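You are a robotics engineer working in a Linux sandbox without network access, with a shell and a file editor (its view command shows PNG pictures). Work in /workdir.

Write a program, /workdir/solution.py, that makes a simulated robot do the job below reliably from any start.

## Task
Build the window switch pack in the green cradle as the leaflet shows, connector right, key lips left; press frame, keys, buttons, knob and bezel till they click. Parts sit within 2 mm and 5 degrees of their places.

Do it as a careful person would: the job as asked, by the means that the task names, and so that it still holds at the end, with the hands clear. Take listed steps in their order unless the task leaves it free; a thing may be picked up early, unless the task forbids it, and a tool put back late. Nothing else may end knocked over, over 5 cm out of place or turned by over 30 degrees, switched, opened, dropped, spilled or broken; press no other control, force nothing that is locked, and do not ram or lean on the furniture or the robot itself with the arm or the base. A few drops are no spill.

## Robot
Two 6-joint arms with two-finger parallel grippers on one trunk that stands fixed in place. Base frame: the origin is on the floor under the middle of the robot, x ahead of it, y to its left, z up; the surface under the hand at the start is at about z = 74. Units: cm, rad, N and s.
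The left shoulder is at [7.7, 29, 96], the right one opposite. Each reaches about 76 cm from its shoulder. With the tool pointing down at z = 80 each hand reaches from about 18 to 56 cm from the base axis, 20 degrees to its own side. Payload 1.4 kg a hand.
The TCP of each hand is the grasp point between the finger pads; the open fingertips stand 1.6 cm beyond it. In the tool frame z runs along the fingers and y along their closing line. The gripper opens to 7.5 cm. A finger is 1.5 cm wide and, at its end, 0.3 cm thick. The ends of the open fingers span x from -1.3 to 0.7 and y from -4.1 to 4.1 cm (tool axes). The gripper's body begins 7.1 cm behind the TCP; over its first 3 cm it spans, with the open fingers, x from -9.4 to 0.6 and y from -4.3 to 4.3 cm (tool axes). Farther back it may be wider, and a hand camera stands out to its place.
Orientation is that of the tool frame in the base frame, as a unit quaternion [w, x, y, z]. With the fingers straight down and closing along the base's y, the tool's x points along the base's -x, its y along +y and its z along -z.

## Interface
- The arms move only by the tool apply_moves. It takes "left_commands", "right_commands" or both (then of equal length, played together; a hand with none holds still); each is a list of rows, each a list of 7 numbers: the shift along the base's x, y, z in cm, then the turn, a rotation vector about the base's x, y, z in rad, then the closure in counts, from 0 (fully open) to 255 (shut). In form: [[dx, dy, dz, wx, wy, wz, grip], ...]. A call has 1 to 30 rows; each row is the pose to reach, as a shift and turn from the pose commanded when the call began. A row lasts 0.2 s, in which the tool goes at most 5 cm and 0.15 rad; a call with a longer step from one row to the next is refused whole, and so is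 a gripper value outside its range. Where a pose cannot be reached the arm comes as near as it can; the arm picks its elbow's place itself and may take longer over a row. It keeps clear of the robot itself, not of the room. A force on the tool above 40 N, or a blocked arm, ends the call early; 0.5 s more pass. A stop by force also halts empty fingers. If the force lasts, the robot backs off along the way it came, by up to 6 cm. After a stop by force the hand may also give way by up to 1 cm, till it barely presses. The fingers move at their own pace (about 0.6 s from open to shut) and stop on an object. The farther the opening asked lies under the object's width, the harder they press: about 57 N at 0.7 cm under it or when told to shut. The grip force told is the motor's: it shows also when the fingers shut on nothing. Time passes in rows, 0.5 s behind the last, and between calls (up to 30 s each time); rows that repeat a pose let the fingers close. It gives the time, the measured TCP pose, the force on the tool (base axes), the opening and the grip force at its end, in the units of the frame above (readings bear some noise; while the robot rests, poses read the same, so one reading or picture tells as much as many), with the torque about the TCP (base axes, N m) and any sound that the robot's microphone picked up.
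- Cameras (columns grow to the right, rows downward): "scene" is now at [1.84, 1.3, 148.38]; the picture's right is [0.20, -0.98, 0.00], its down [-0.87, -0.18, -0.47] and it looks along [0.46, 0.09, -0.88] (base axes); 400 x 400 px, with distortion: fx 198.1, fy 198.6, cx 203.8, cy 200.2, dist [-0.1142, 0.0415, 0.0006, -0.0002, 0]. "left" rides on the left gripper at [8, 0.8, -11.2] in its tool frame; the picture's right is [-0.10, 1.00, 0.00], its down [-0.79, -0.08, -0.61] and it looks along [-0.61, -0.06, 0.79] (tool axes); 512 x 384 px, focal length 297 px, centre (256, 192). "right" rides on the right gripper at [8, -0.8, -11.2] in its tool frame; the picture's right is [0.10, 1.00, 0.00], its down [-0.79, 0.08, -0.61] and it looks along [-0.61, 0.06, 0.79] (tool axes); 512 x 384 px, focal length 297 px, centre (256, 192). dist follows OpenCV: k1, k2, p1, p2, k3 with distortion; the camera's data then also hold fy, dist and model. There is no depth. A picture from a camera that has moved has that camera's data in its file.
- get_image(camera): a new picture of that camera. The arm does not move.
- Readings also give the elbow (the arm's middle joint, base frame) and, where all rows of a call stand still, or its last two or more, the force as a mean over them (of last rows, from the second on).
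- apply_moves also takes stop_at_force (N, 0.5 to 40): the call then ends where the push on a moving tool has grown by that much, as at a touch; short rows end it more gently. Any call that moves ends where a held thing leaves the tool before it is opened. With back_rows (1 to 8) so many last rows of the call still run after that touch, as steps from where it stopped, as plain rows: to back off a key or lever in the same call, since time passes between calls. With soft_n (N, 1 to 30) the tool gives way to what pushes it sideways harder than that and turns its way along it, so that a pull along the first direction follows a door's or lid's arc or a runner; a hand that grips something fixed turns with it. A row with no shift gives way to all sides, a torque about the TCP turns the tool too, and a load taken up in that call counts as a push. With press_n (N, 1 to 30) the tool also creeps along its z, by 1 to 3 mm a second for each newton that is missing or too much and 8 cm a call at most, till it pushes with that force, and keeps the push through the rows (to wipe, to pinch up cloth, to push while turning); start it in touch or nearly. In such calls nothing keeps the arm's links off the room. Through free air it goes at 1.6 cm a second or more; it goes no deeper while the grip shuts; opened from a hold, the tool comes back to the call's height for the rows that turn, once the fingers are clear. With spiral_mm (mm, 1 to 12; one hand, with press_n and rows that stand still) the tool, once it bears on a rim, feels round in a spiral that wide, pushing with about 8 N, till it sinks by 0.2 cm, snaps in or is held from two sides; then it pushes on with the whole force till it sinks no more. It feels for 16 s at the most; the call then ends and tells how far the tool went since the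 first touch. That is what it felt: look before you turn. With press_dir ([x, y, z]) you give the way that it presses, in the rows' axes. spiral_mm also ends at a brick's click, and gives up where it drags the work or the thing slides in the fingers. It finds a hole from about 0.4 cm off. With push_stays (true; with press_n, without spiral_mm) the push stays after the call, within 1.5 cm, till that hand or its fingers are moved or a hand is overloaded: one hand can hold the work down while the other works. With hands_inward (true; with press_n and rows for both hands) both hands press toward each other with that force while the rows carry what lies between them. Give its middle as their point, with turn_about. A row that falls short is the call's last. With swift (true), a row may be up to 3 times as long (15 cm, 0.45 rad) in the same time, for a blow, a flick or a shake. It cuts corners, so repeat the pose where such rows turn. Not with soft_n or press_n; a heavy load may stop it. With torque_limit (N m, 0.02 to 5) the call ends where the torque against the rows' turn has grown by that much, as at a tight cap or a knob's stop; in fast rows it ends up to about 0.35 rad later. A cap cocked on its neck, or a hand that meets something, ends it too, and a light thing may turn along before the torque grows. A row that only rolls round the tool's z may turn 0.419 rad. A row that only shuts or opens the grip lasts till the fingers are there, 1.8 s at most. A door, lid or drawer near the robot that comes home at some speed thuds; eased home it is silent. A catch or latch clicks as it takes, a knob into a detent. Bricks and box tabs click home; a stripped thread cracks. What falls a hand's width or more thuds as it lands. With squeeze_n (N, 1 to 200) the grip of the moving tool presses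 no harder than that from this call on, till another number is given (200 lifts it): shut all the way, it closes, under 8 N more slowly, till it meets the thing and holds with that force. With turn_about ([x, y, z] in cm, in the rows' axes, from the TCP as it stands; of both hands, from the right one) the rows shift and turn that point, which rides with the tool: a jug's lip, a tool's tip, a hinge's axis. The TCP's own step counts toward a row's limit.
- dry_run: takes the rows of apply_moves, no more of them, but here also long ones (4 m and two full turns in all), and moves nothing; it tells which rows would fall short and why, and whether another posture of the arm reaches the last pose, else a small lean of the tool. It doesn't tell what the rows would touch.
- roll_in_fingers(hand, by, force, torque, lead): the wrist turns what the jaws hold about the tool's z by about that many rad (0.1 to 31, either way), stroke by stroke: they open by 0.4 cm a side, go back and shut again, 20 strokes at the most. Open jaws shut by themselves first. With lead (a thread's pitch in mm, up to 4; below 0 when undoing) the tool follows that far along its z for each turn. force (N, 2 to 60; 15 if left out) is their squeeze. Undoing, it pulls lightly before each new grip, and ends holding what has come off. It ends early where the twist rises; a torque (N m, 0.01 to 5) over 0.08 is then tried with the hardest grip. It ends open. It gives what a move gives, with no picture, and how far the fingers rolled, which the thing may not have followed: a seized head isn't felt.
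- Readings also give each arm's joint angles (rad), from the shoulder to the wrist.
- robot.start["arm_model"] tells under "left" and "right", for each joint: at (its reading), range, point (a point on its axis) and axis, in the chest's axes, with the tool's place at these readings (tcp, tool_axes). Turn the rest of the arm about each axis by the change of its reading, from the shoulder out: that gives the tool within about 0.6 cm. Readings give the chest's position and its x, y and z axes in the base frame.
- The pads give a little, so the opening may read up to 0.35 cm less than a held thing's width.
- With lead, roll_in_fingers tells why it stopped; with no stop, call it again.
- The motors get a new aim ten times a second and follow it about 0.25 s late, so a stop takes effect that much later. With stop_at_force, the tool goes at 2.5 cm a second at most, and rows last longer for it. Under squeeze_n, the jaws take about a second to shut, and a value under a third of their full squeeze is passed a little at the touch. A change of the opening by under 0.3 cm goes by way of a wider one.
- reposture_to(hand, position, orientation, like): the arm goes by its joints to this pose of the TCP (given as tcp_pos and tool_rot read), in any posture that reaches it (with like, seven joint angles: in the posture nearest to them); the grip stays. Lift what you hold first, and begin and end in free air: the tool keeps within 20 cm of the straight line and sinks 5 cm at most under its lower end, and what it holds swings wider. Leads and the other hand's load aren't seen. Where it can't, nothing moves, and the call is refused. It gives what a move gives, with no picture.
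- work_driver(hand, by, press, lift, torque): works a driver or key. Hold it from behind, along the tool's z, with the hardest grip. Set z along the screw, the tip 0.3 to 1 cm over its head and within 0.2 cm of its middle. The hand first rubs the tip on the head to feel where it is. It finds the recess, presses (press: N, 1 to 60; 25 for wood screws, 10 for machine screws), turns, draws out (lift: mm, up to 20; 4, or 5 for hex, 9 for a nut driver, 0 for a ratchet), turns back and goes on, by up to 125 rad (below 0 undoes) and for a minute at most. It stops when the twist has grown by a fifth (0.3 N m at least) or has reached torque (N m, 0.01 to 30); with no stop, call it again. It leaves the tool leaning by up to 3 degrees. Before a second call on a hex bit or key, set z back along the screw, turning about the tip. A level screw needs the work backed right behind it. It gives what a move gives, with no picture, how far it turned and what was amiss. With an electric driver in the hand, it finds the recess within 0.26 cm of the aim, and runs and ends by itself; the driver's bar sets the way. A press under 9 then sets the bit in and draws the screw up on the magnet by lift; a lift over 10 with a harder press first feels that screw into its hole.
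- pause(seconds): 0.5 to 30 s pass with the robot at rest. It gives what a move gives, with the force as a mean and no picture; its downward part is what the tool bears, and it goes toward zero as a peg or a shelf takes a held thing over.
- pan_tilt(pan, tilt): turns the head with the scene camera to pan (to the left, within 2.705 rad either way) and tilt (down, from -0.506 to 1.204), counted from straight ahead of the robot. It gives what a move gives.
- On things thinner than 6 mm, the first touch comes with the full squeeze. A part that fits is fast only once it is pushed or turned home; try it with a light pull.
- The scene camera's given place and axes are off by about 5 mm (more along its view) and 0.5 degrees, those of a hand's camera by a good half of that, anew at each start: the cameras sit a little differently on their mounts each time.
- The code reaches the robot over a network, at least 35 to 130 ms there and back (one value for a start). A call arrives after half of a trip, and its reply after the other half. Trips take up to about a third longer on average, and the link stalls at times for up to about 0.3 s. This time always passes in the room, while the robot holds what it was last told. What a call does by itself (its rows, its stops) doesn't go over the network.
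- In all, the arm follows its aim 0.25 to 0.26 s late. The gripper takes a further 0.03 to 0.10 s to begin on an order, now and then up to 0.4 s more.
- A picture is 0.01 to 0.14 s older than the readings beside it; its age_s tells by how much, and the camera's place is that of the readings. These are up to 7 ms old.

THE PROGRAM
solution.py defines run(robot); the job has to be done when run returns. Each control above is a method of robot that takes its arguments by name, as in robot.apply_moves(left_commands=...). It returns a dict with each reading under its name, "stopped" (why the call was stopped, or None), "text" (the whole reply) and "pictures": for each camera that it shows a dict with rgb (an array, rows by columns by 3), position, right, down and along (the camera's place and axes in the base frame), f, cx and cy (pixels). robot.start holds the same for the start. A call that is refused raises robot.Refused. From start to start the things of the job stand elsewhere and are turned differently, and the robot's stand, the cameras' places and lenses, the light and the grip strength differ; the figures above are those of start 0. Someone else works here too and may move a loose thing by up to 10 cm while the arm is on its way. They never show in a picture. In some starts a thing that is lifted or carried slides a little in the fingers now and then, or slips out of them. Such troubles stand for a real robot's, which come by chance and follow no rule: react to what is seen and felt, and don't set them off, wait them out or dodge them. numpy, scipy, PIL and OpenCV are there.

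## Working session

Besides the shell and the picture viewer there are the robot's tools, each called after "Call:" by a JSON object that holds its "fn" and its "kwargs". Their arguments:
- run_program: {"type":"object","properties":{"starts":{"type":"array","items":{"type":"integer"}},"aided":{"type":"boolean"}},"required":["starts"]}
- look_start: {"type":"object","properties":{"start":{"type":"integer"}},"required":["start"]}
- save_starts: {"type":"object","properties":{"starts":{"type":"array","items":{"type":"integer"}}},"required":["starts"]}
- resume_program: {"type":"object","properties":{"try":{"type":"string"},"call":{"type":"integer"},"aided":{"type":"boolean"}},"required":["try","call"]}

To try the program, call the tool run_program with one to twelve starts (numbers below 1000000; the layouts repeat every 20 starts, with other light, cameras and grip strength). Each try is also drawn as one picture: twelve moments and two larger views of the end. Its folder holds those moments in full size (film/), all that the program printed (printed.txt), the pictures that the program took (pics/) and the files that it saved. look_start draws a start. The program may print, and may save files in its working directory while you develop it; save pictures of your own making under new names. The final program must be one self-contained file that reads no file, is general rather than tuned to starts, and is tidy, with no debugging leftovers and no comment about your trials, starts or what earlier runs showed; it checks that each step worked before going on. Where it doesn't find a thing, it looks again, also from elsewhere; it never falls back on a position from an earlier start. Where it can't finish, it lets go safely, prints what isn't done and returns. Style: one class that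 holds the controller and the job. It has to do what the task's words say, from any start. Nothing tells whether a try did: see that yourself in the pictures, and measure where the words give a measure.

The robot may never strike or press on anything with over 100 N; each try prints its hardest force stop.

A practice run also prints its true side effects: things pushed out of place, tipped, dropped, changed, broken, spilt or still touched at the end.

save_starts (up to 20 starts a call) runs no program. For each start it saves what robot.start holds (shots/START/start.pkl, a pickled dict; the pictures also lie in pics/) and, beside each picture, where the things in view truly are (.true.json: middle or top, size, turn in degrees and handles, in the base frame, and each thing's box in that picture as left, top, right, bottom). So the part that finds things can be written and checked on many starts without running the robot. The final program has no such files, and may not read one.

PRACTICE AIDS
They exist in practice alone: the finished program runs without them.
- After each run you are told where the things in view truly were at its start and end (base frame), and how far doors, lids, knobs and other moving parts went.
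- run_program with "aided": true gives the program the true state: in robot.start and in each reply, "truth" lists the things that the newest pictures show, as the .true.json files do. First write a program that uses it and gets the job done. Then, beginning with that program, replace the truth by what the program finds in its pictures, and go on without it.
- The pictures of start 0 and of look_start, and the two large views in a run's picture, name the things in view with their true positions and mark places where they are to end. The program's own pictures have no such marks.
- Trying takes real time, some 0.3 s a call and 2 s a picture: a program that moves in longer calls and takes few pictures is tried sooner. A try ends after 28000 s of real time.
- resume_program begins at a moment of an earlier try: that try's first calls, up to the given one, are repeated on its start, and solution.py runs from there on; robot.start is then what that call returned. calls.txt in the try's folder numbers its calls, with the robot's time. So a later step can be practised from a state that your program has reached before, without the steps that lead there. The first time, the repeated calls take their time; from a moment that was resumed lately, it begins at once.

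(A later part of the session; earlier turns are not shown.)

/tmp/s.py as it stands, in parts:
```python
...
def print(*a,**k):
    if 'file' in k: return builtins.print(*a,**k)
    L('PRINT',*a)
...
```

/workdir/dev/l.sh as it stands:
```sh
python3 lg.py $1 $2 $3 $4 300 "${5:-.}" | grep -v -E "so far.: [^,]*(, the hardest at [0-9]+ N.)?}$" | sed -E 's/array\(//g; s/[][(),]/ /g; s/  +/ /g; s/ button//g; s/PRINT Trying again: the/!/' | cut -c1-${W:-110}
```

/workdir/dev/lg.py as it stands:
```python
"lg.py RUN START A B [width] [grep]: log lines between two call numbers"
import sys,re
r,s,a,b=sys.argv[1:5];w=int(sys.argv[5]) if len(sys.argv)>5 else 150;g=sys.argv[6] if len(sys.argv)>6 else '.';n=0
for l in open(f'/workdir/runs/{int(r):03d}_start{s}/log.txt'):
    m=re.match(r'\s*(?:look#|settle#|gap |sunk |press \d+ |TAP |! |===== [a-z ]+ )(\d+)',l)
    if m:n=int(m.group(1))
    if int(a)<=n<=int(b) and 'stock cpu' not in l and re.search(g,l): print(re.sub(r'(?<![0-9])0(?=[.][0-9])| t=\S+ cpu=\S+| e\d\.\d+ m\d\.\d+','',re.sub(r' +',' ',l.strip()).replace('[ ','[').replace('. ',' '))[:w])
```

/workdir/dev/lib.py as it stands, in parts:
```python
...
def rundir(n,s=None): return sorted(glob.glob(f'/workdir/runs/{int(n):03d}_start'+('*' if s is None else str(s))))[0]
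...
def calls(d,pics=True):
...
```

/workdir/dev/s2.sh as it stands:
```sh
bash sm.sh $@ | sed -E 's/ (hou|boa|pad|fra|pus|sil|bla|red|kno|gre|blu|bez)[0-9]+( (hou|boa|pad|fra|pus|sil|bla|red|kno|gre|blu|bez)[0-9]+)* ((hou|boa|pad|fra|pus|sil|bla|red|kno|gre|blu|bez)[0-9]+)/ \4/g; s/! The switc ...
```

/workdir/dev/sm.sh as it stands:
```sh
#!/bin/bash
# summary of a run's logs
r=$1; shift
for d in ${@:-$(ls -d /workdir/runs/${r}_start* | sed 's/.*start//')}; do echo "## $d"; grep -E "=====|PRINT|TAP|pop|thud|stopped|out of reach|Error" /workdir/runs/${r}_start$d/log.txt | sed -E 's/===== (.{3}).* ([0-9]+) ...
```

Call:
{"fn": "run_program", "kwargs": {"starts": [61,63,64,65,66,67,68,69,72,73,74,75], "aided": true}}

```text
start 61: the program ran to its end; ended at 1274 s after 801 calls; force stops 0; side effects: none; picture: runs/029_start61/film.png
truly, at the start (base frame, cm): dark grey housing middle [55.8, 13.3, 74.9], turned -94.0 degrees; green circuit board middle [46.0, 11.3, 75.4], turned -90.0 degrees; silicone key pad middle [36.6, 11.3, 75.5], turned -99.0 degrees; orange pusher middle [42.8, 20.5, 75.0], turned 120.0 degrees; orange pusher middle [33.4, -21.7, 75.0], turned 154.0 degrees; orange pusher middle [35.6, -26.1, 75.0], turned 153.0 degrees; orange pusher middle [52.7, -29.1, 75.0], turned -58.0 degrees; white guide frame middle [28.1, 12.0, 75.7], turned -84.0 degrees; silver window key middle [48.3, -22.1, 74.9], turned -78.0 degrees; silver window key middle [48.8, -30.5, 74.9], turned -74.0 degrees; black window key middle [38.3, -22.3, 74.9], turned -122.0 degrees; black window key middle [37.3, -34.7, 74.9], turned -114.0 degrees; red push button middle [33.6, 1.1, 74.7], turned -158.0 degrees; blue push button middle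 [32.3, -30.2, 74.7], turned -154.0 degrees; green push button middle [40.5, 0.7, 74.7], turned -128.0 degrees; black mirror knob middle [27.1, -0.2, 75.0], turned 138.0 degrees
truly, at the end (base frame, cm): dark grey housing middle [46.0, -10.2, 75.7], turned -90.0 degrees; white guide frame middle [46.0, -9.5, 76.7], turned -90.0 degrees; silver window key middle [47.2, -7.3, 77.5], turned -90.0 degrees; silver window key middle [44.8, -7.3, 77.5], turned -90.0 degrees; black window key middle [44.8, -11.5, 77.5], turned -90.0 degrees; black window key middle [47.2, -11.5, 77.5], turned -90.0 degrees; red push button middle [44.8, -3.7, 77.5], turned 91.0 degrees; blue push button middle [47.2, -15.3, 77.5], turned 90.0 degrees; green push button middle [44.8, -15.3, 77.5], turned 90.0 degrees; black mirror knob middle [47.2, -3.7, 77.7], turned 40.0 degrees; grey trim bezel middle [46.0, -9.5, 76.8], turned 90.0 degrees; grey tray middle [41.8, 37.5, 75.1], turned -90.0 degrees
17 10 0

start 63: the program ran to its end; ended at 1175 s after 617 calls; force stops 0; side effects: none; picture: runs/029_start63/film.png
truly, at the start (base frame, cm): dark grey housing middle [37.3, 32.9, 74.9], turned -42.0 degrees; green circuit board middle [29.5, 28.3, 75.2], turned -45.0 degrees; silicone key pad middle [25.8, 19.8, 75.5], turned -43.0 degrees; orange pusher middle [41.4, 45.5, 75.0], turned -30.0 degrees; orange pusher middle [34.6, 15.6, 75.0], turned -57.0 degrees; orange pusher middle [50.9, 17.4, 75.0], turned 76.0 degrees; orange pusher middle [44.9, -10.6, 75.0], turned -147.0 degrees; white guide frame middle [34.3, -0.9, 74.7], turned 115.0 degrees; silver window key middle [54.9, -2.5, 74.9], turned -64.0 degrees; silver window key middle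 [48.4, -3.2, 74.9], turned -60.0 degrees; black window key middle [52.5, 2.0, 74.9], turned -90.0 degrees; black window key middle [55.3, -9.9, 74.9], turned -174.0 degrees; red push button middle [52.4, 13.7, 74.7], turned -38.0 degrees; blue push button middle [25.5, 4.9, 74.7], turned 43.0 degrees; green push button middle [58.7, -4.2, 74.7], turned 150.0 degrees; black mirror knob middle [44.8, -19.0, 75.0], turned 99.0 degrees
truly, at the end (base frame, cm): dark grey housing middle [46.8, 11.2, 75.7], turned -45.0 degrees; white guide frame middle [46.3, 11.7, 76.7], turned -45.0 degrees; silver window key middle [43.8, 12.4, 77.5], turned -45.0 degrees; silver window key middle [45.5, 14.1, 77.5], turned -46.0 degrees; black window key middle [48.5, 11.1, 77.5], turned -45.0 degrees; black window key middle [46.8, 9.4, 77.5], turned -45.0 degrees; red push button middle [41.3, 14.9, 77.5], turned -135.0 degrees; blue push button middle [51.2, 8.4, 77.5], turned -45.0 degrees; green push button middle [49.6, 6.7, 77.5], turned 45.0 degrees; black mirror knob middle [43.0, 16.6, 77.7], turned 41.0 degrees; grey trim bezel middle [46.3, 11.7, 76.8], turned 135.0 degrees; grey tray middle [10.1, 41.9, 75.1], turned -45.0 degrees; door middle [15.7, -79.3, 99.9], turned to 0.0 degrees (shut 0.0, open 100.0)
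truly, parts that move: door turns from 0 (shut) to 100 (open) degrees: 0 at the start, 0 to 0 on the way, 0 at the end
17 10 0

start 64: the program ran to its end; ended at 1292 s after 700 calls; force stops 0; side effects: none; picture: runs/029_start64/film.png
truly, at the start (base frame, cm): dark grey housing middle [54.1, 28.2, 74.9], turned -41.0 degrees; green circuit board middle [39.9, 27.6, 75.4], turned -58.0 degrees; silicone key pad middle [33.6, 22.7, 75.5], turned -44.0 degrees; orange pusher middle [41.3, 16.1, 75.0], turned 131.0 degrees; orange pusher middle [61.2, 20.4, 75.0], turned 144.0 degrees; orange pusher middle [40.5, 6.4, 75.0], turned -173.0 degrees; white guide frame middle [27.9, 15.2, 75.7], turned -49.0 degrees; silver window key middle [62.3, 2.6, 74.9], turned -24.0 degrees; silver window key middle [59.5, -9.7, 74.9], turned -66.0 degrees; black window key middle [55.1, -4.1, 74.9], turned -53.0 degrees; black window key middle [69.9, -12.4, 74.9], turned 114.0 degrees; red push button middle [50.6, -6.8, 74.7], turned -166.0 degrees; blue push button middle [48.6, 39.8, 74.7], turned -4.0 degrees; green push button middle [49.7, -15.1, 74.7], turned 56.0 degrees; black mirror knob middle [38.9, 0.3, 75.0], turned 25.0 degrees; grey trim bezel middle [72.4, 4.4, 74.7], turned 128.0 degrees
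truly, at the end (base frame, cm): white guide frame middle [53.4, 11.6, 76.7], turned -45.0 degrees; silver window key middle [52.6, 14.0, 77.5], turned -46.0 degrees; silver window key middle [50.9, 12.3, 77.5], turned -45.0 degrees; black window key middle [55.6, 11.1, 77.5], turned -44.0 degrees; black window key middle [53.9, 9.4, 77.5], turned -45.0 degrees; red push button middle [48.4, 14.8, 77.5], turned 135.0 degrees; blue push button middle [58.3, 8.4, 77.5], turned -134.0 degrees; green push button middle [56.7, 6.7, 77.5], turned -45.0 degrees; black mirror knob middle [50.1, 16.5, 77.7], turned -30.0 degrees; grey trim bezel middle [53.4, 11.6, 76.8], turned -45.0 degrees; grey tray middle [17.2, 41.9, 75.1], turned -45.0 degrees; door middle [22.8, -79.3, 99.9], turned to 0.0 degrees (shut 0.0, open 100.0)
truly, parts that move: door turns from 0 (shut) to 100 (open) degrees: 0 at the start, 0 to 0 on the way, 0 at the end
17 10 0

start 65: the program ran to its end; ended at 1112 s after 645 calls; force stops 0; side effects: none; picture: runs/029_start65/film.png
truly, at the start (base frame, cm): dark grey housing middle [58.4, -10.4, 74.9], turned -93.0 degrees; green circuit board middle [49.4, -8.9, 75.4], turned -89.0 degrees; silicone key pad middle [41.0, -7.9, 75.5], turned -92.0 degrees; orange pusher middle [35.0, -31.5, 75.0], turned 131.0 degrees; orange pusher middle [39.6, -48.3, 75.0], turned 170.0 degrees; orange pusher middle [31.6, -42.1, 75.0], turned -176.0 degrees; orange pusher middle [32.6, -18.4, 75.0], turned -22.0 degrees; white guide frame middle [33.7, -8.0, 75.7], turned -84.0 degrees; silver window key middle [50.5, -42.9, 74.9], turned 47.0 degrees; silver window key middle [59.5, -54.5, 74.9], turned 167.0 degrees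; black window key middle [55.0, -48.9, 74.9], turned -96.0 degrees; black window key middle [37.7, -52.3, 74.9], turned 149.0 degrees; red push button middle [28.4, -19.4, 74.7], turned -6.0 degrees; blue push button middle [31.8, -29.8, 74.7], turned 95.0 degrees; green push button middle [64.9, -15.1, 74.7], turned -131.0 degrees; black mirror knob middle [36.2, -25.0, 75.0], turned -32.0 degrees
truly, at the end (base frame, cm): dark grey housing middle [51.0, -30.2, 75.7], turned -90.0 degrees; white guide frame middle [51.0, -29.5, 76.7], turned -90.0 degrees; silver window key middle [52.2, -27.3, 77.5], turned -88.0 degrees; silver window key middle [49.8, -27.3, 77.5], turned -91.0 degrees; black window key middle [49.8, -31.5, 77.5], turned -89.0 degrees; black window key middle [52.2, -31.5, 77.5], turned -90.0 degrees; red push button middle [49.8, -23.7, 77.5], turned -90.0 degrees; blue push button middle [52.2, -35.3, 77.5], turned 0.0 degrees; green push button middle [49.8, -35.3, 77.5], turned 89.0 degrees; black mirror knob middle [52.2, -23.7, 77.7], turned -121.0 degrees; grey trim bezel middle [51.0, -29.5, 76.8], turned 90.0 degrees; red dusting brush middle [31.8, 71.2, 74.9], turned -180.0 degrees; grey tray middle [46.8, 17.5, 75.1], turned -90.0 degrees
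17 10 0

start 66: the program ran to its end; ended at 1231 s after 739 calls; force stops 0; side effects: none; picture: runs/029_start66/film.png
truly, at the start (base frame, cm): dark grey housing middle [47.1, 27.9, 74.9], turned -62.0 degrees; green circuit board middle [32.7, 26.9, 75.4], turned -61.0 degrees; silicone key pad middle [26.0, 22.3, 75.5], turned -46.0 degrees; orange pusher middle [56.0, -8.6, 75.0], turned -147.0 degrees; orange pusher middle [47.3, -8.9, 75.0], turned 93.0 degrees; orange pusher middle [33.0, 3.0, 75.0], turned 29.0 degrees; orange pusher middle [50.2, -10.8, 75.0], turned -85.0 degrees; white guide frame middle [44.0, 5.2, 75.6], turned 120.0 degrees; silver window key middle [57.6, 2.5, 74.9], turned -21.0 degrees; silver window key middle [59.2, 11.2, 74.9], turned -66.0 degrees; black window key middle [50.9, -5.1, 74.9], turned -52.0 degrees; black window key middle [39.9, -4.0, 74.9], turned -62.0 degrees; red push button middle [60.7, -2.3, 74.7], turned -6.0 degrees; blue push button middle [30.2, 0.9, 74.7], turned -85.0 degrees; green push button middle [30.4, 8.0, 74.7], turned 156.0 degrees; black mirror knob middle [54.8, -16.1, 75.0], turned -32.0 degrees
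truly, at the end (base frame, cm): dark grey housing middle [46.8, 11.1, 75.7], turned -45.0 degrees; white guide frame middle [46.3, 11.6, 76.7], turned -45.0 degrees; silver window key middle [45.6, 14.0, 77.5], turned -46.0 degrees; silver window key middle [43.9, 12.3, 77.5], turned -46.0 degrees; black window key middle [46.9, 9.4, 77.5], turned -45.0 degrees; black window key middle [48.5, 11.1, 77.5], turned -45.0 degrees; red push button middle [41.4, 14.8, 77.5], turned -135.0 degrees; blue push button middle [51.3, 8.4, 77.5], turned -135.0 degrees; green push button middle [49.6, 6.7, 77.5], turned 45.0 degrees; black mirror knob middle [43.1, 16.5, 77.7], turned -73.0 degrees; grey trim bezel middle [46.3, 11.6, 76.8], turned -44.0 degrees; grey tray middle [10.1, 41.9, 75.1], turned -45.0 degrees; door middle [15.7, -79.3, 99.9], turned to 0.0 degrees (shut 0.0, open 100.0)
truly, parts that move: door turns from 0 (shut) to 100 (open) degrees: 0 at the start, 0 to 0 on the way, 0 at the end
17 10 0

start 67: the program ran to its end; ended at 267 s after 118 calls; force stops 0; side effects: wp board is still touched; picture: runs/029_start67/film.png
truly, at the start (base frame, cm): dark grey housing middle [64.5, 9.3, 74.9], turned 86.0 degrees; green circuit board middle [56.0, 11.3, 75.4], turned -90.0 degrees; silicone key pad middle [49.2, 10.9, 75.5], turned -96.0 degrees; orange pusher middle [43.5, -24.6, 75.0], turned 47.0 degrees; orange pusher middle [45.0, 1.0, 75.0], turned 149.0 degrees; orange pusher middle [55.1, 20.6, 75.0], turned -96.0 degrees; orange pusher middle [49.8, 20.2, 75.0], turned -94.0 degrees; white guide frame middle [37.7, 10.5, 75.7], turned -93.0 degrees; silver window key middle [59.9, -24.8, 74.9], turned -108.0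 degrees; silver window key middle [57.7, -30.7, 74.9], turned -131.0 degrees; black window key middle [49.2, -24.0, 74.9], turned -97.0 degrees; black window key middle [58.9, -38.3, 74.9], turned -74.0 degrees; red push button middle [67.6, -6.5, 74.7], turned -76.0 degrees; blue push button middle [36.4, 0.7, 74.7], turned -82.0 degrees; green push button middle [31.5, 13.0, 74.7], turned -40.0 degrees; black mirror knob middle [36.8, -22.5, 75.0], turned -77.0 degrees
truly, at the end (base frame, cm): dark grey housing middle [56.0, -10.2, 75.7], turned -90.0 degrees; green circuit board middle [39.7, -30.3, 81.8], turned -61.0 degrees; silicone key pad middle [49.2, 10.8, 75.5], turned -94.0 degrees; orange pusher middle [45.0, 1.0, 75.0], turned 149.0 degrees; orange pusher middle [55.1, 20.6, 75.0], turned -96.0 degrees; orange pusher middle [49.8, 20.2, 75.0], turned -94.0 degrees; white guide frame middle [37.7, 10.5, 75.7], turned -93.0 degrees; silver window key middle [59.9, -24.8, 74.9], turned -108.0 degrees; silver window key middle [57.7, -30.7, 74.9], turned -131.0 degrees; black window key middle [49.2, -24.0, 74.9], turned -97.0 degrees; black window key middle [58.9, -38.3, 74.9], turned -74.0 degrees; red push button middle [67.6, -6.5, 74.7], turned -76.0 degrees; blue push button middle [36.4, 0.7, 74.7], turned -82.0 degrees; black mirror knob middle [36.8, -22.5, 75.0], turned -77.0 degrees; grey trim bezel middle [65.8, -19.6, 74.7], turned 90.0 degrees
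1 0 0

start 68: the program ran to its end; ended at 1576 s after 886 calls; force stops 0; side effects: none; picture: runs/029_start68/film.png
truly, at the start (base frame, cm): dark grey housing middle [50.2, 23.8, 74.9], turned 115.0 degrees; green circuit board middle [35.5, 23.9, 75.4], turned -54.0 degrees; silicone key pad middle [29.6, 17.3, 75.5], turned -45.0 degrees; orange pusher middle [48.7, 0.1, 74.4], turned 120.0 degrees; orange pusher middle [24.2, 2.2, 75.0], turned 69.0 degrees; orange pusher middle [36.6, -1.6, 75.0], turned 136.0 degrees; orange pusher middle [51.3, -5.4, 75.0], turned 57.0 degrees; white guide frame middle [23.8, 11.4, 75.7], turned -41.0 degrees; silver window key middle [58.6, -2.1, 74.9], turned -125.0 degrees; silver window key middle [63.5, -0.1, 74.9], turned 113.0 degrees; black window key middle [39.5, -4.8, 74.9], turned -52.0 degrees; black window key middle [48.3, -14.6, 74.9], turned -47.0 degrees; red push button middle [28.6, -2.0, 74.7], turned 13.0 degrees; green push button middle [57.9, -12.9, 74.7], turned 30.0 degrees; black mirror knob middle [43.4, 14.8, 75.0], turned 39.0 degrees; grey trim bezel middle [68.0, 6.9, 74.7], turned 143.0 degrees
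truly, at the end (base frame, cm): white guide frame middle [49.8, 8.1, 76.7], turned -45.0 degrees; silver window key middle [49.1, 10.5, 77.5], turned -45.0 degrees; silver window key middle [47.4, 8.9, 77.5], turned -45.0 degrees; black window key middle [52.0, 7.6, 77.5], turned -45.0 degrees; black window key middle [50.3, 5.9, 77.5], turned -45.0 degrees; red push button middle [44.9, 11.4, 77.5], turned -45.0 degrees; blue push button middle [54.8, 4.9, 77.5], turned -135.0 degrees; green push button middle [53.1, 3.2, 77.5], turned -45.0 degrees; black mirror knob middle [46.6, 13.1, 77.7], turned -26.0 degrees; grey trim bezel middle [49.8, 8.1, 76.8], turned 135.0 degrees; grey tray middle [13.7, 38.4, 75.1], turned -45.0 degrees; door middle [19.2, -82.9, 99.9], turned to 0.0 degrees (shut 0.0, open 100.0)
truly, parts that move: door turns from 0 (shut) to 100 (open) degrees: 0 at the start, 0 to 0 on the way, 0 at the end
17 10 0

start 69: the program ran to its end; ended at 1578 s after 837 calls; force stops 0; side effects: none; picture: runs/029_start69/film.png
truly, at the start (base frame, cm): dark grey housing middle [46.9, 24.7, 74.9], turned 127.0 degrees; green circuit board middle [36.7, 23.7, 75.4], turned -43.0 degrees; silicone key pad middle [29.0, 17.9, 75.5], turned -46.0 degrees; orange pusher middle [30.3, 0.1, 75.0], turned -179.0 degrees; orange pusher middle [34.3, 0.9, 75.0], turned -74.0 degrees; orange pusher middle [44.3, -19.6, 75.0], turned 77.0 degrees; orange pusher middle [54.9, 13.9, 75.0], turned 54.0 degrees; white guide frame middle [21.9, 10.0, 75.7], turned -43.0 degrees; silver window key middle [58.7, -0.8, 74.9], turned -44.0 degrees; silver window key middle [56.6, -12.6, 74.9], turned -66.0 degrees; black window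 key middle [56.9, -5.2, 74.9], turned -80.0 degrees; black window key middle [56.8, -18.7, 74.9], turned 19.0 degrees; red push button middle [50.4, -14.1, 74.7], turned -161.0 degrees; blue push button middle [44.7, 5.0, 74.7], turned 136.0 degrees; green push button middle [61.2, 15.9, 74.7], turned -57.0 degrees; black mirror knob middle [71.1, -14.9, 75.0], turned 120.0 degrees
truly, at the end (base frame, cm): dark grey housing middle [50.3, 7.6, 75.7], turned -45.0 degrees; white guide frame middle [49.8, 8.1, 76.7], turned -45.0 degrees; silver window key middle [49.1, 10.6, 77.5], turned -46.0 degrees; silver window key middle [47.4, 8.9, 77.5], turned -45.0 degrees; black window key middle [50.3, 5.9, 77.5], turned -45.0 degrees; black window key middle [52.0, 7.6, 77.5], turned -46.0 degrees; red push button middle [44.9, 11.4, 77.5], turned 135.0 degrees; blue push button middle [54.8, 4.9, 77.5], turned 45.0 degrees; green push button middle [53.1, 3.2, 77.5], turned -45.0 degrees; black mirror knob middle [46.6, 13.1, 77.7], turned 80.0 degrees; grey trim bezel middle [49.8, 8.1, 76.8], turned -45.0 degrees; grey tray middle [13.7, 38.4, 75.1], turned -45.0 degrees; door middle [19.2, -82.9, 99.9], turned to 0.0 degrees (shut 0.0, open 100.0)
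truly, parts that move: door turns from 0 (shut) to 100 (open) degrees: 0 at the start, 0 to 0 on the way, 0 at the end
17 11 1

start 72: the program ran to its end; ended at 1271 s after 677 calls; force stops 0; side effects: none; picture: runs/029_start72/film.png
truly, at the start (base frame, cm): dark grey housing middle [44.5, 27.2, 74.9], turned -36.0 degrees; green circuit board middle [35.0, 23.9, 75.4], turned -51.0 degrees; silicone key pad middle [30.5, 14.1, 75.3], turned -43.0 degrees; orange pusher middle [46.3, -13.4, 75.0], turned 119.0 degrees; orange pusher middle [58.6, -13.9, 75.0], turned 15.0 degrees; orange pusher middle [32.9, -3.1, 75.0], turned -72.0 degrees; orange pusher middle [40.4, -3.8, 75.0], turned 142.0 degrees; white guide frame middle [21.9, 11.1, 75.7], turned -55.0 degrees; silver window key middle [55.3, -1.7, 74.9], turned -66.0 degrees; silver window key middle [66.5, -13.1, 74.9], turned -55.0 degrees; black window key middle [60.4, 1.2, 74.9], turned -170.0 degrees; black window key middle [56.3, -21.3, 74.9], turned 45.0 degrees; red push button middle [41.7, 15.3, 74.7], turned 87.0 degrees; blue push button middle [44.1, 17.9, 74.7], turned -50.0 degrees; green push button middle [54.0, -13.1, 74.7], turned 83.0 degrees; black mirror knob middle [47.6, -7.6, 75.0], turned -108.0 degrees
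truly, at the end (base frame, cm): dark grey housing middle [50.3, 7.6, 75.7], turned -45.0 degrees; white guide frame middle [49.8, 8.1, 76.7], turned -45.0 degrees; silver window key middle [49.0, 10.6, 77.5], turned -45.0 degrees; silver window key middle [47.4, 8.8, 77.5], turned -44.0 degrees; black window key middle [50.3, 5.9, 77.5], turned -45.0 degrees; black window key middle [52.0, 7.6, 77.5], turned -45.0 degrees; red push button middle [44.8, 11.3, 77.5], turned 46.0 degrees; blue push button middle [54.8, 4.9, 77.5], turned -135.0 degrees; green push button middle [53.1, 3.2, 77.5], turned -45.0 degrees; black mirror knob middle [46.5, 13.0, 77.7], turned -123.0 degrees; grey trim bezel middle [49.8, 8.1, 76.8], turned 136.0 degrees; grey tray middle [13.7, 38.4, 75.1], turned -45.0 degrees; door middle [19.2, -82.9, 99.9], turned to 0.0 degrees (shut 0.0, open 100.0)
truly, parts that move: door turns from 0 (shut) to 100 (open) degrees: 0 at the start, 0 to 0 on the way, 0 at the end
17 10 0

start 73: the program ran to its end; ended at 1540 s after 862 calls; force stops 0; side effects: none; picture: runs/029_start73/film.png
truly, at the start (base frame, cm): dark grey housing middle [44.4, 26.0, 74.9], turned -47.0 degrees; green circuit board middle [36.7, 23.4, 75.4], turned -49.0 degrees; silicone key pad middle [31.9, 18.0, 75.5], turned -47.0 degrees; orange pusher middle [37.4, 0.6, 75.0], turned -66.0 degrees; orange pusher middle [49.7, 28.2, 75.0], turned 74.0 degrees; white guide frame middle [23.5, 11.2, 75.7], turned -45.0 degrees; silver window key middle [62.6, 1.1, 74.9], turned -59.0 degrees; silver window key middle [55.6, -12.6, 74.9], turned -45.0 degrees; black window key middle [67.3, -1.3, 74.9], turned -20.0 degrees; black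 window key middle [56.2, -6.2, 74.9], turned -45.0 degrees; red push button middle [41.3, 13.2, 74.7], turned 73.0 degrees; blue push button middle [64.6, 6.5, 74.7], turned -149.0 degrees; black mirror knob middle [40.1, -3.8, 75.0], turned -24.0 degrees; grey trim bezel middle [71.2, -13.7, 74.7], turned 11.0 degrees; grey tray middle [13.7, 38.4, 75.1], turned -45.0 degrees; door middle [19.2, -82.9, 99.9], turned to 0.0 degrees (shut 0.0, open 100.0)
truly, at the end (base frame, cm): white guide frame middle [49.9, 8.1, 76.7], turned -45.0 degrees; silver window key middle [47.4, 8.8, 77.5], turned -45.0 degrees; silver window key middle [49.1, 10.5, 77.5], turned -45.0 degrees; black window key middle [50.4, 5.8, 77.5], turned -45.0 degrees; black window key middle [52.1, 7.5, 77.5], turned -45.0 degrees; red push button middle [44.9, 11.3, 77.5], turned -45.0 degrees; blue push button middle [54.8, 4.8, 77.5], turned 136.0 degrees; green push button middle [53.1, 3.1, 77.5], turned -45.0 degrees; black mirror knob middle [46.6, 13.0, 77.7], turned -76.0 degrees; grey trim bezel middle [49.9, 8.1, 76.8], turned -45.0 degrees; grey tray middle [13.7, 38.4, 75.1], turned -45.0 degrees; door middle [19.2, -82.9, 99.9], turned to 0.0 degrees (shut 0.0, open 100.0)
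truly, parts that move: door turns from 0 (shut) to 100 (open) degrees: 0 at the start, 0 to 0 on the way, 0 at the end
17 10 0

start 74: the program ran to its end; ended at 1387 s after 838 calls; force stops 0; side effects: none; picture: runs/029_start74/film.png
truly, at the start (base frame, cm): dark grey housing middle [43.4, 28.3, 74.9], turned -38.0 degrees; green circuit board middle [32.7, 26.4, 75.4], turned -46.0 degrees; silicone key pad middle [27.0, 20.5, 75.5], turned -48.0 degrees; orange pusher middle [38.7, -2.8, 75.0], turned 38.0 degrees; orange pusher middle [35.2, -10.3, 75.0], turned 128.0 degrees; orange pusher middle [25.0, 0.7, 75.0], turned -16.0 degrees; white guide frame middle [21.2, 14.9, 75.7], turned -55.0 degrees; silver window key middle [58.2, 4.2, 74.9], turned -40.0 degrees; silver window key middle [60.6, -19.0, 74.9], turned -158.0 degrees; black window key middle [42.7, -7.5, 74.9], turned -32.0 degrees; black window key middle [63.1, -9.5, 74.9], turned 121.0 degrees; red push button middle [39.0, -13.8, 74.7], turned -28.0 degrees; blue push button middle [53.5, 1.4, 74.7], turned 28.0 degrees; green push button middle [47.7, -6.3, 74.7], turned 86.0 degrees; black mirror knob middle [31.9, 5.3, 75.0], turned 121.0 degrees; grey trim bezel middle [61.7, 11.5, 74.7], turned -45.0 degrees
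truly, at the end (base frame, cm): dark grey housing middle [46.8, 11.1, 75.7], turned -45.0 degrees; white guide frame middle [46.3, 11.6, 76.7], turned -45.0 degrees; silver window key middle [45.6, 14.1, 77.5], turned -45.0 degrees; silver window key middle [43.9, 12.4, 77.5], turned -45.0 degrees; black window key middle [48.6, 11.1, 77.5], turned -45.0 degrees; black window key middle [46.9, 9.4, 77.5], turned -45.0 degrees; red push button middle [41.4, 14.9, 77.5], turned -134.0 degrees; blue push button middle [51.3, 8.4, 77.5], turned -45.0 degrees; green push button middle [49.6, 6.7, 77.5], turned 46.0 degrees; black mirror knob middle [43.1, 16.6, 77.7], turned 110.0 degrees; grey trim bezel middle [46.3, 11.6, 76.8], turned 135.0 degrees; grey tray middle [10.1, 41.9, 75.1], turned -45.0 degrees; door middle [15.7, -79.3, 99.9], turned to 0.0 degrees (shut 0.0, open 100.0); leaflet middle [61.9, 36.6, 87.3], turned -34.0 degrees
truly, parts that move: door turns from 0 (shut) to 100 (open) degrees: 0 at the start, 0 to 0 on the way, 0 at the end
17 10 0

start 75: the program ran to its end; ended at 1407 s after 854 calls; force stops 0; side effects: none; picture: runs/029_start75/film.png
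truly, at the start (base frame, cm): dark grey housing middle [43.5, 38.8, 74.9], turned 118.0 degrees; green circuit board middle [38.7, 25.1, 75.4], turned -41.0 degrees; silicone key pad middle [31.6, 22.7, 75.2], turned -43.0 degrees; orange pusher middle [36.3, 2.6, 75.0], turned 149.0 degrees; orange pusher middle [56.3, 22.1, 75.0], turned -43.0 degrees; orange pusher middle [47.2, 9.6, 75.0], turned 75.0 degrees; white guide frame middle [26.8, 16.1, 75.7], turned -42.0 degrees; silver window key middle [64.4, -1.8, 74.9], turned -22.0 degrees; silver window key middle [64.4, -9.1, 74.9], turned 74.0 degrees; black window key middle [56.9, -0.4, 74.9], turned 119.0 degrees; black window key middle [58.8, -7.5, 74.9], turned -37.0 degrees; red push button middle [43.8, -0.8, 74.7], turned -130.0 degrees; blue push button middle [60.4, 25.0, 74.7], turned -110.0 degrees; green push button middle [46.8, -12.9, 74.7], turned -67.0 degrees; black mirror knob middle [47.2, -5.4, 75.0], turned 167.0 degrees; grey trim bezel middle [71.0, 3.3, 74.7], turned -44.0 degrees
truly, at the end (base frame, cm): dark grey housing middle [53.9, 11.1, 75.7], turned -45.0 degrees; white guide frame middle [53.4, 11.6, 76.7], turned -45.0 degrees; silver window key middle [52.7, 14.1, 77.5], turned -45.0 degrees; silver window key middle [51.0, 12.4, 77.5], turned -44.0 degrees; black window key middle [53.9, 9.4, 77.5], turned -44.0 degrees; black window key middle [55.6, 11.1, 77.5], turned -44.0 degrees; red push button middle [48.5, 14.9, 77.5], turned 135.0 degrees; blue push button middle [58.4, 8.4, 77.5], turned -135.0 degrees; green push button middle [56.7, 6.7, 77.5], turned -135.0 degrees; black mirror knob middle [50.2, 16.6, 77.7], turned 135.0 degrees; grey trim bezel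 middle [53.4, 11.6, 76.8], turned 135.0 degrees; grey tray middle [17.2, 41.9, 75.1], turned -45.0 degrees; door middle [22.8, -79.3, 99.9], turned to 0.0 degrees (shut 0.0, open 100.0)
truly, parts that move: door turns from 0 (shut) to 100 (open) degrees: 0 at the start, 0 to 0 on the way, 0 at the end
17 10 0
```

```bash
cd /workdir/dev; sh s2.sh 029; W=230 sh l.sh 029 67 50 120 | grep -v settle | head -40
```

```text
## 61	hou24 bez762 OK 
## 63	hou25  ! 33 apply_moves {'stopped': 'stopped in row 5 (left hand): the held  ! left arm stopped short: stopped in row 5 (left hand): the held thing bez571 OK 
## 64	hou25 gre526  ! 587 apply_moves {'heard': 'snap', 'stops so far': 1, 'stopped': 'st bez629 OK 
## 65	hou24 bez600 OK 
## 66	hou25 fra132 ! fingers have not caught the frame. kno557  ! 602 apply_moves {'heard': 'snap', 'stops so far': 1, 'stopped': 'st bez685 OK 
## 67	hou25 boa67  ! 85 apply_moves {'left hand out of reach, approached as far as the a ! left arm stopped short: out of reach.  ! 87 apply_moves {'left hand out of reach, approached as far as the a  ! 88 apply_moves {'left hand out of reach, approached as far as the a  ! 89 apply_moves {'left hand out of reach, approached as far as the a ! left arm stopped short: out of reach.  ! 91 apply_moves {'left hand out of reach, approached as far as the a  ! 92 apply_moves {'left hand out of reach, approached as far as the a  ! 93 apply_moves {'left hand out of reach, approached as far as the a ! left arm stopped short: out of reach.  ! 95 apply_moves {'left hand out of reach, approached as far as 
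## 68	hou24 bez807 OK 
## 69	hou24 sil352  ! 375 apply_moves {'heard': 'pop'} TAP378 gre560  ! 594 apply_moves {'stops so far': 1, 'stopped': 'stopped in row 12 ( ! green button is not home. ! green button has slid in the fingers. bez744 OK 
## 72	hou24 bez614 OK 
## 73	hou24 bla485 TAP485 blu678 ! fingers have not caught the blue button.  ! 741 apply_moves {'stops so far': 1, 'stopped': 'stopped in row 8 (l TAP746 bez758 OK 
## 74	hou25 blu746 ! blue button has slid in the fingers. bez793 OK 
## 75	hou24 gre707  ! 732 apply_moves {'stops so far': 1, 'stopped': 'stopped in row 8 (r TAP737 bez792 OK 
look#53 l -.5 -0 -.3 .1 .1 -.1 r -.7 -.3 -.3 .4 0 .1 *cra.88 *hou.65 held -.6 .2 .3 -.1 .2 -.3 
look#60 l -.6 -.5 -.3 .1 .1 -0 r -.8 -.8 .5 .4 -0 0 *cra.84 *hou.62 held 0 0 -0 -0 .1 0 
sunk 61 .1 -1.5 1.1 -.8 .2 .1 
press 1 63 1.8 -1 -1.5 
look#67 l -.5 -.2 .2 .2 .1 -.1 r -1.1 -.5 .6 .4 .1 .1 *cra.88 *hou.80
seat .4 -.5 0 -.3 .1 .2 .8 56.0 -10.2 75.7 -90.0 0 74.8 76.6 
===== board 67 178.2
view -16 -11. left
look#71 l .7 0 -.4 .1 0 -.1 
+ new frame@ -20 -18.3 1.2 -3/1 s.77x260
+ new rest@ -20.8 -16.4 0 180/0 s.99x76
view -18 -1. left
look#73 l .4 .1 -.7 0 .1 -.1 
+ new board@ -20.8 -.1 1.4 -0/0 s.72x232
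plan board@ -20.8 -.1 1.4 -0/0 s.72x232 'left' 40 11.9 True 
look#75 l .6 .8 .4 -0 -.1 -.3 pus.47 *boa.76
+ new pusher@ -29.8 -6.3 0 176/0 s.89x42
+ new pusher@ -30.3 -1 0 172/0 s.93x40
gap 82 4.28 4.4 .9 0 2 0 -.2 0 
look#83 l 1.1 1.1 .4 .2 -.2 -.4 fra.52 *boa.74 held -1 .9 -.2 0 .4 .5 
! 85 apply_moves {'left hand out of reach approached as far as the arm can': 'row 17 row 17: the arm would meet the other arm; short by 1.5 cm and .035 rad '}
! left arm stopped short: out of reach.
! 87 apply_moves {'left hand out of reach approached as far as the arm can': 'row 1 row 1: the arm would meet the other arm; short by 2.0 cm and .052 rad '}
! 88 apply_moves {'left hand out of reach approached as far as the arm can': 'row 1 row 1: the arm would meet the other arm; short by 2.2 cm and .052 rad '}
! 89 apply_moves {'left hand out of reach approached as far as the arm can': 'row 1 row 1: the arm would meet the other arm; short by 2.1 cm and .052 rad '}
! left arm stopped short: out of reach.
! 91 apply_moves {'left hand out of reach approached as far as the arm can': 'row 1 row 1: the arm would meet the other arm; short by 2.1 cm and .052 rad '}
! 92 apply_moves {'left hand out of reach approached as far as the arm can': 'row 1 row 1: the arm would meet the other arm; short by 2.1 cm and .052 rad '}
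! 93 apply_moves {'left hand out of reach approached as far as the arm can': 'row 1 row 1: the arm would meet the other arm; short by 2.1 cm and .052 rad '}
! left arm stopped short: out of reach.
! 95 apply_moves {'left hand out of reach approached as far as the arm can': 'row 1 row 1: the arm would meet the other arm; short by 2.2 cm and .052 rad '}
! 96 apply_moves {'left hand out of reach approached as far as the arm can': 'row 1 row 1: the arm would meet the other arm; short by 2.1 cm and .052 rad '}
! 97 apply_moves {'left hand out of reach approached as far as the arm can': 'row 1 row 1: the arm would meet the other arm; short by 2.1 cm and .052 rad '}
! left arm stopped short: out of reach.
! 99 apply_moves {'left hand out of reach approached as far as the arm can': 'row 1 row 1: the arm would meet the other arm; short by 2.1 cm and .052 rad '}
! 100 apply_moves {'left hand out of reach approached as far as the arm can': 'row 1 row 1: the arm would meet the other arm; short by 2.1 cm and .052 rad '}
! 101 apply_moves {'left hand out of reach approached as far as the arm can': 'row 1 row 1: the arm would meet the other arm; short by 2.1 cm and .052 rad '}
! left arm stopped short: out of reach.
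! 103 apply_moves {'left hand out of reach approached as far as the arm can': 'row 1 row 1: the arm would meet the other arm; short by 2.1 cm and .052 rad '}
! 104 apply_moves {'left hand out of reach approached as far as the arm can': 'row 1 row 1: the arm would meet the other arm; short by 2.1 cm and .052 rad '}
```

```bash
cd /workdir/dev; sed -n '/    def outline/,$p' src/f_move.py | head -130; grep -n "def " src/f_move.py | tail -12; python3 - <<'E'
from lib import *
for c in calls(rundir('29','67'),False)[1:]:
    if c[0] in('apply_moves','reposture_to','pause') and 66<=c[2]['n']<=90:
        r=c[2];print(r['n'],c[0][:5],[k[0]+str(len(v)) for k,v in c[1].items() if 'comm' in k],np.round(r['left_tcp_pos']),np.round(r['left_elbow']),np.round(r['right_tcp_pos']),np.round(r['right_elbow']))
E
```

```text
    def outline(self, arm, tools, opening=None, with_load=True):
        """Centres and radii of spheres that cover the arm, from what it holds to the upper arm."""
        centres, radii = arm_spheres(arm.links, tools, solve_joints(arm.links, tools)[0])
        half = (opening or max(arm.opening, arm.gap)) / 2
        tips = np.array([(*corner, 0.3) for corner in self.load_corners(arm) if with_load]
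                        + [(x, side * half, z, radius) for side in BOTH for x, z, radius in FINGER_SPHERES])
        return np.concatenate([carried(tools, tips[:, :3]), centres], -2), np.r_[tips[:, 3], radii]

    def load_corners(self, arm):
        """The corners of the held part, if any, in the tool frame."""
        return moved(arm.held.local, box_corners(arm.held.shape)) if arm.held else np.zeros((0, 3))

    def route(self, arm, target, height=CRUISE, bow=np.zeros(3)):
        """Poses from where the hand is: up to the height, across in a bow that swerves so, and down to the target."""
        points = np.vstack([finger_points(max(arm.opening, arm.gap)), self.load_corners(arm)])

        def lifted(tool):
            return raised(tool, max(0, height - moved(tool, points)[:, 2].min()))

        start = self.tool(arm)
        first, last = lifted(start), lifted(target)
        way = last[:3, 3] - first[:3, 3]
        ends = solve_joints(arm.links, np.array([first, last]))[0]
        turns = [chain(arm.links, ends[0] + (ends[1] - ends[0]) * part)[0] for part in np.linspace(0, 1, 6)]
        length = max(norm([way + 3 * bow, way - 3 * bow]).max() / 4.2, sum(norm(offset(a, b)[3:]) for a, b in zip(turns, turns[1:])) / 0.125)
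        across = []
        for part in eased(length):
            swung = chain(arm.links, ends[0] + (ends[1] - ends[0]) * part)[0]
            straight = lifted(pose(first[:3, 3] + way * part + bow * np.sin(np.pi * part), swung[:3, :3]))
            across.append(straight if solve_joints(arm.links, straight)[1] > 0.05 or bow.any() else lifted(swung))
        up = list(line_between(start, first, 2.5)) if first[2, 3] > start[2, 3] + 0.3 else []
        down = list(line_between(last, target, 1.5)) if last[2, 3] > target[2, 3] else []
        return np.array(up + across + down)

    def back_away(self, arm):
        """Brings a hand that has been stopped into free air: up, and then away from what is near."""
        if self.tool(arm)[2, 3] < CRUISE:
            with contextlib.suppress(Setback):
                self.lift_off(arm, CRUISE + 1 - self.tool(arm)[2, 3])
        tools = np.array([pose(shift) @ self.tool(arm) for shift in itertools.product((0, 4, -4), (0, 4, -4), (0, 4))])
        self.glide(arm, tools[np.minimum(self.margins(arm, tools), 1).sum(0).argmax()], 1.5)

    def travel(self, arm, target, insist=False):
        """Takes the hand to a pose through free air; the other arm makes way if need be."""
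        if not insist and self.separation(arm, np.array([*self.route(arm, target), raised(target, -2.5)])).min() < 3:
            with contextlib.suppress(Setback):
                self.withdraw(self.other(arm))
        if arm.adrift:
            self.back_away(arm)
            with contextlib.suppress(*[self.robot.Refused] * insist):
                self.anchor(arm)
        self.follow(arm, self.best_route(arm, target), 2)

    def withdraw(self, arm):
        """Folds the arm back in front of its shoulder; the other arm goes first if it is in the way."""
        other = self.other(arm)
        if norm(arm.folded[:3, 3] - self.tool(arm)[:3, 3]) > 3:
            if not self.is_clear(arm, arm.folded) and self.is_clear(other, other.folded):
                self.travel(other, other.folded, insist=True)
            self.travel(arm, arm.folded, insist=True)

    def vantages(self, arm, point, distance, pixel, count=5000):
        """Tool poses within reach from which the hand's camera shows a point at about that distance and pixel.

        With them come the directions from the point to the camera, and a cost for straying and for a long way.
        """
        radial = point - arm.links.base
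        turns = tool_turn(np.arctan2(radial[1], radial[0]) + self.random.normal(0, 1, count), self.random.uniform(-0.4, 1.4, count))
        stray = self.random.normal(0, 1, (count, 3))
        sights = unit(np.c_[pixel + stray[:, :2] * (30, 22) - (256, 192), np.full(count, 297)]) * distance * np.exp(0.18 * stray[:, 2:])
        tools = np.tile(np.eye(4), (count, 1, 1))
        tools[:, :3, :3], tools[:, :3, 3] = turns, point - np.einsum("nij,nj->ni", turns, moved(arm.mount.local, sights))
        joints, slack, bend = self.reach(arm, tools)
        lowest = np.minimum(tools[:, 2, 3] - 2, (carried(tools, HAND_SPHERES[:, :3])[..., 2] - HAND_SPHERES[:, 3]).min(1))
        good = np.flatnonzero((slack > 0.1) & (bend > 0.45) & (lowest > CLEAR))
        good = good[self.clearance(arm, tools[good]) > 2.5]
        cost = stray ** 2 @ (0.08, 0.08, 0.25) + 0.4 * np.abs(joints - arm.joints).max(1) + 0.3 * np.abs(joints[:, 5])
        return tools[good], unit(carried(tools[good], arm.mount.local[None, :3, 3])[:, 0] - point), cost[good]
186:    def as_read(self, arm, tools):
190:    def clearance(self, arm, tools, opening=None):
200:    def separation(self, arm, tools, other_tool=None, with_load=True):
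202:        def between(own, others):
211:    def outline(self, arm, tools, opening=None, with_load=True):
219:    def load_corners(self, arm):
223:    def route(self, arm, target, height=CRUISE, bow=np.zeros(3)):
227:        def lifted(tool):
245:    def back_away(self, arm):
253:    def travel(self, arm, target, insist=False):
264:    def withdraw(self, arm):
272:    def vantages(self, arm, point, distance, pixel, count=5000):
69 apply ['r23'] [46. -5. 86.] [ 18.  18. 118.] [ 28. -30. 101.] [  4. -30. 122.]
70 apply ['l18'] [48. 10. 91.] [ 28.  25. 112.] [ 28. -30. 101.] [  4. -30. 122.]
72 apply ['l15'] [50.  8. 92.] [ 27.  20. 112.] [ 27. -30. 101.] [  3. -30. 122.]
74 apply ['l22'] [56. 19. 80.] [ 31.  28. 109.] [ 27. -30. 101.] [  3. -30. 122.]
76 apply ['l8'] [56. 19. 78.] [ 31.  28. 108.] [ 27. -30. 101.] [  3. -30. 122.]
77 apply ['l4'] [56. 19. 77.] [ 32.  28. 108.] [ 27. -30. 101.] [  3. -30. 122.]
78 apply ['l6'] [56. 19. 77.] [ 32.  28. 107.] [ 27. -30. 101.] [  3. -30. 122.]
79 apply ['l6'] [56. 19. 78.] [ 31.  28. 108.] [ 27. -30. 101.] [  3. -30. 122.]
80 apply ['l4'] [56. 19. 77.] [ 32.  28. 108.] [ 27. -30. 101.] [  3. -30. 122.]
81 apply ['l5'] [56. 19. 77.] [ 32.  28. 108.] [ 27. -30. 101.] [  3. -30. 122.]
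82 apply ['l5'] [56. 19. 77.] [ 32.  28. 108.] [ 27. -30. 101.] [  3. -30. 122.]
84 apply ['l5'] [56. 19. 79.] [ 31.  28. 108.] [ 27. -30. 101.] [  3. -30. 122.]
85 apply ['l26'] [ 36. -24.  84.] [ 18.   8. 109.] [ 27. -30. 101.] [  3. -30. 122.]
86 pause [] [ 36. -24.  84.] [ 18.   8. 109.] [ 27. -30. 101.] [  3. -30. 122.]
87 apply ['l7'] [ 36. -24.  84.] [ 19.   8. 109.] [ 27. -30. 101.] [  3. -30. 122.]
88 apply ['l7'] [ 36. -24.  84.] [ 18.   8. 109.] [ 27. -30. 101.] [  3. -30. 122.]
89 apply ['l7'] [ 36. -24.  84.] [ 18.   8. 109.] [ 27. -30. 101.] [  3. -30. 122.]
90 pause [] [ 36. -24.  84.] [ 18.   8. 109.] [ 27. -30. 101.] [  3. -30. 122.]
```

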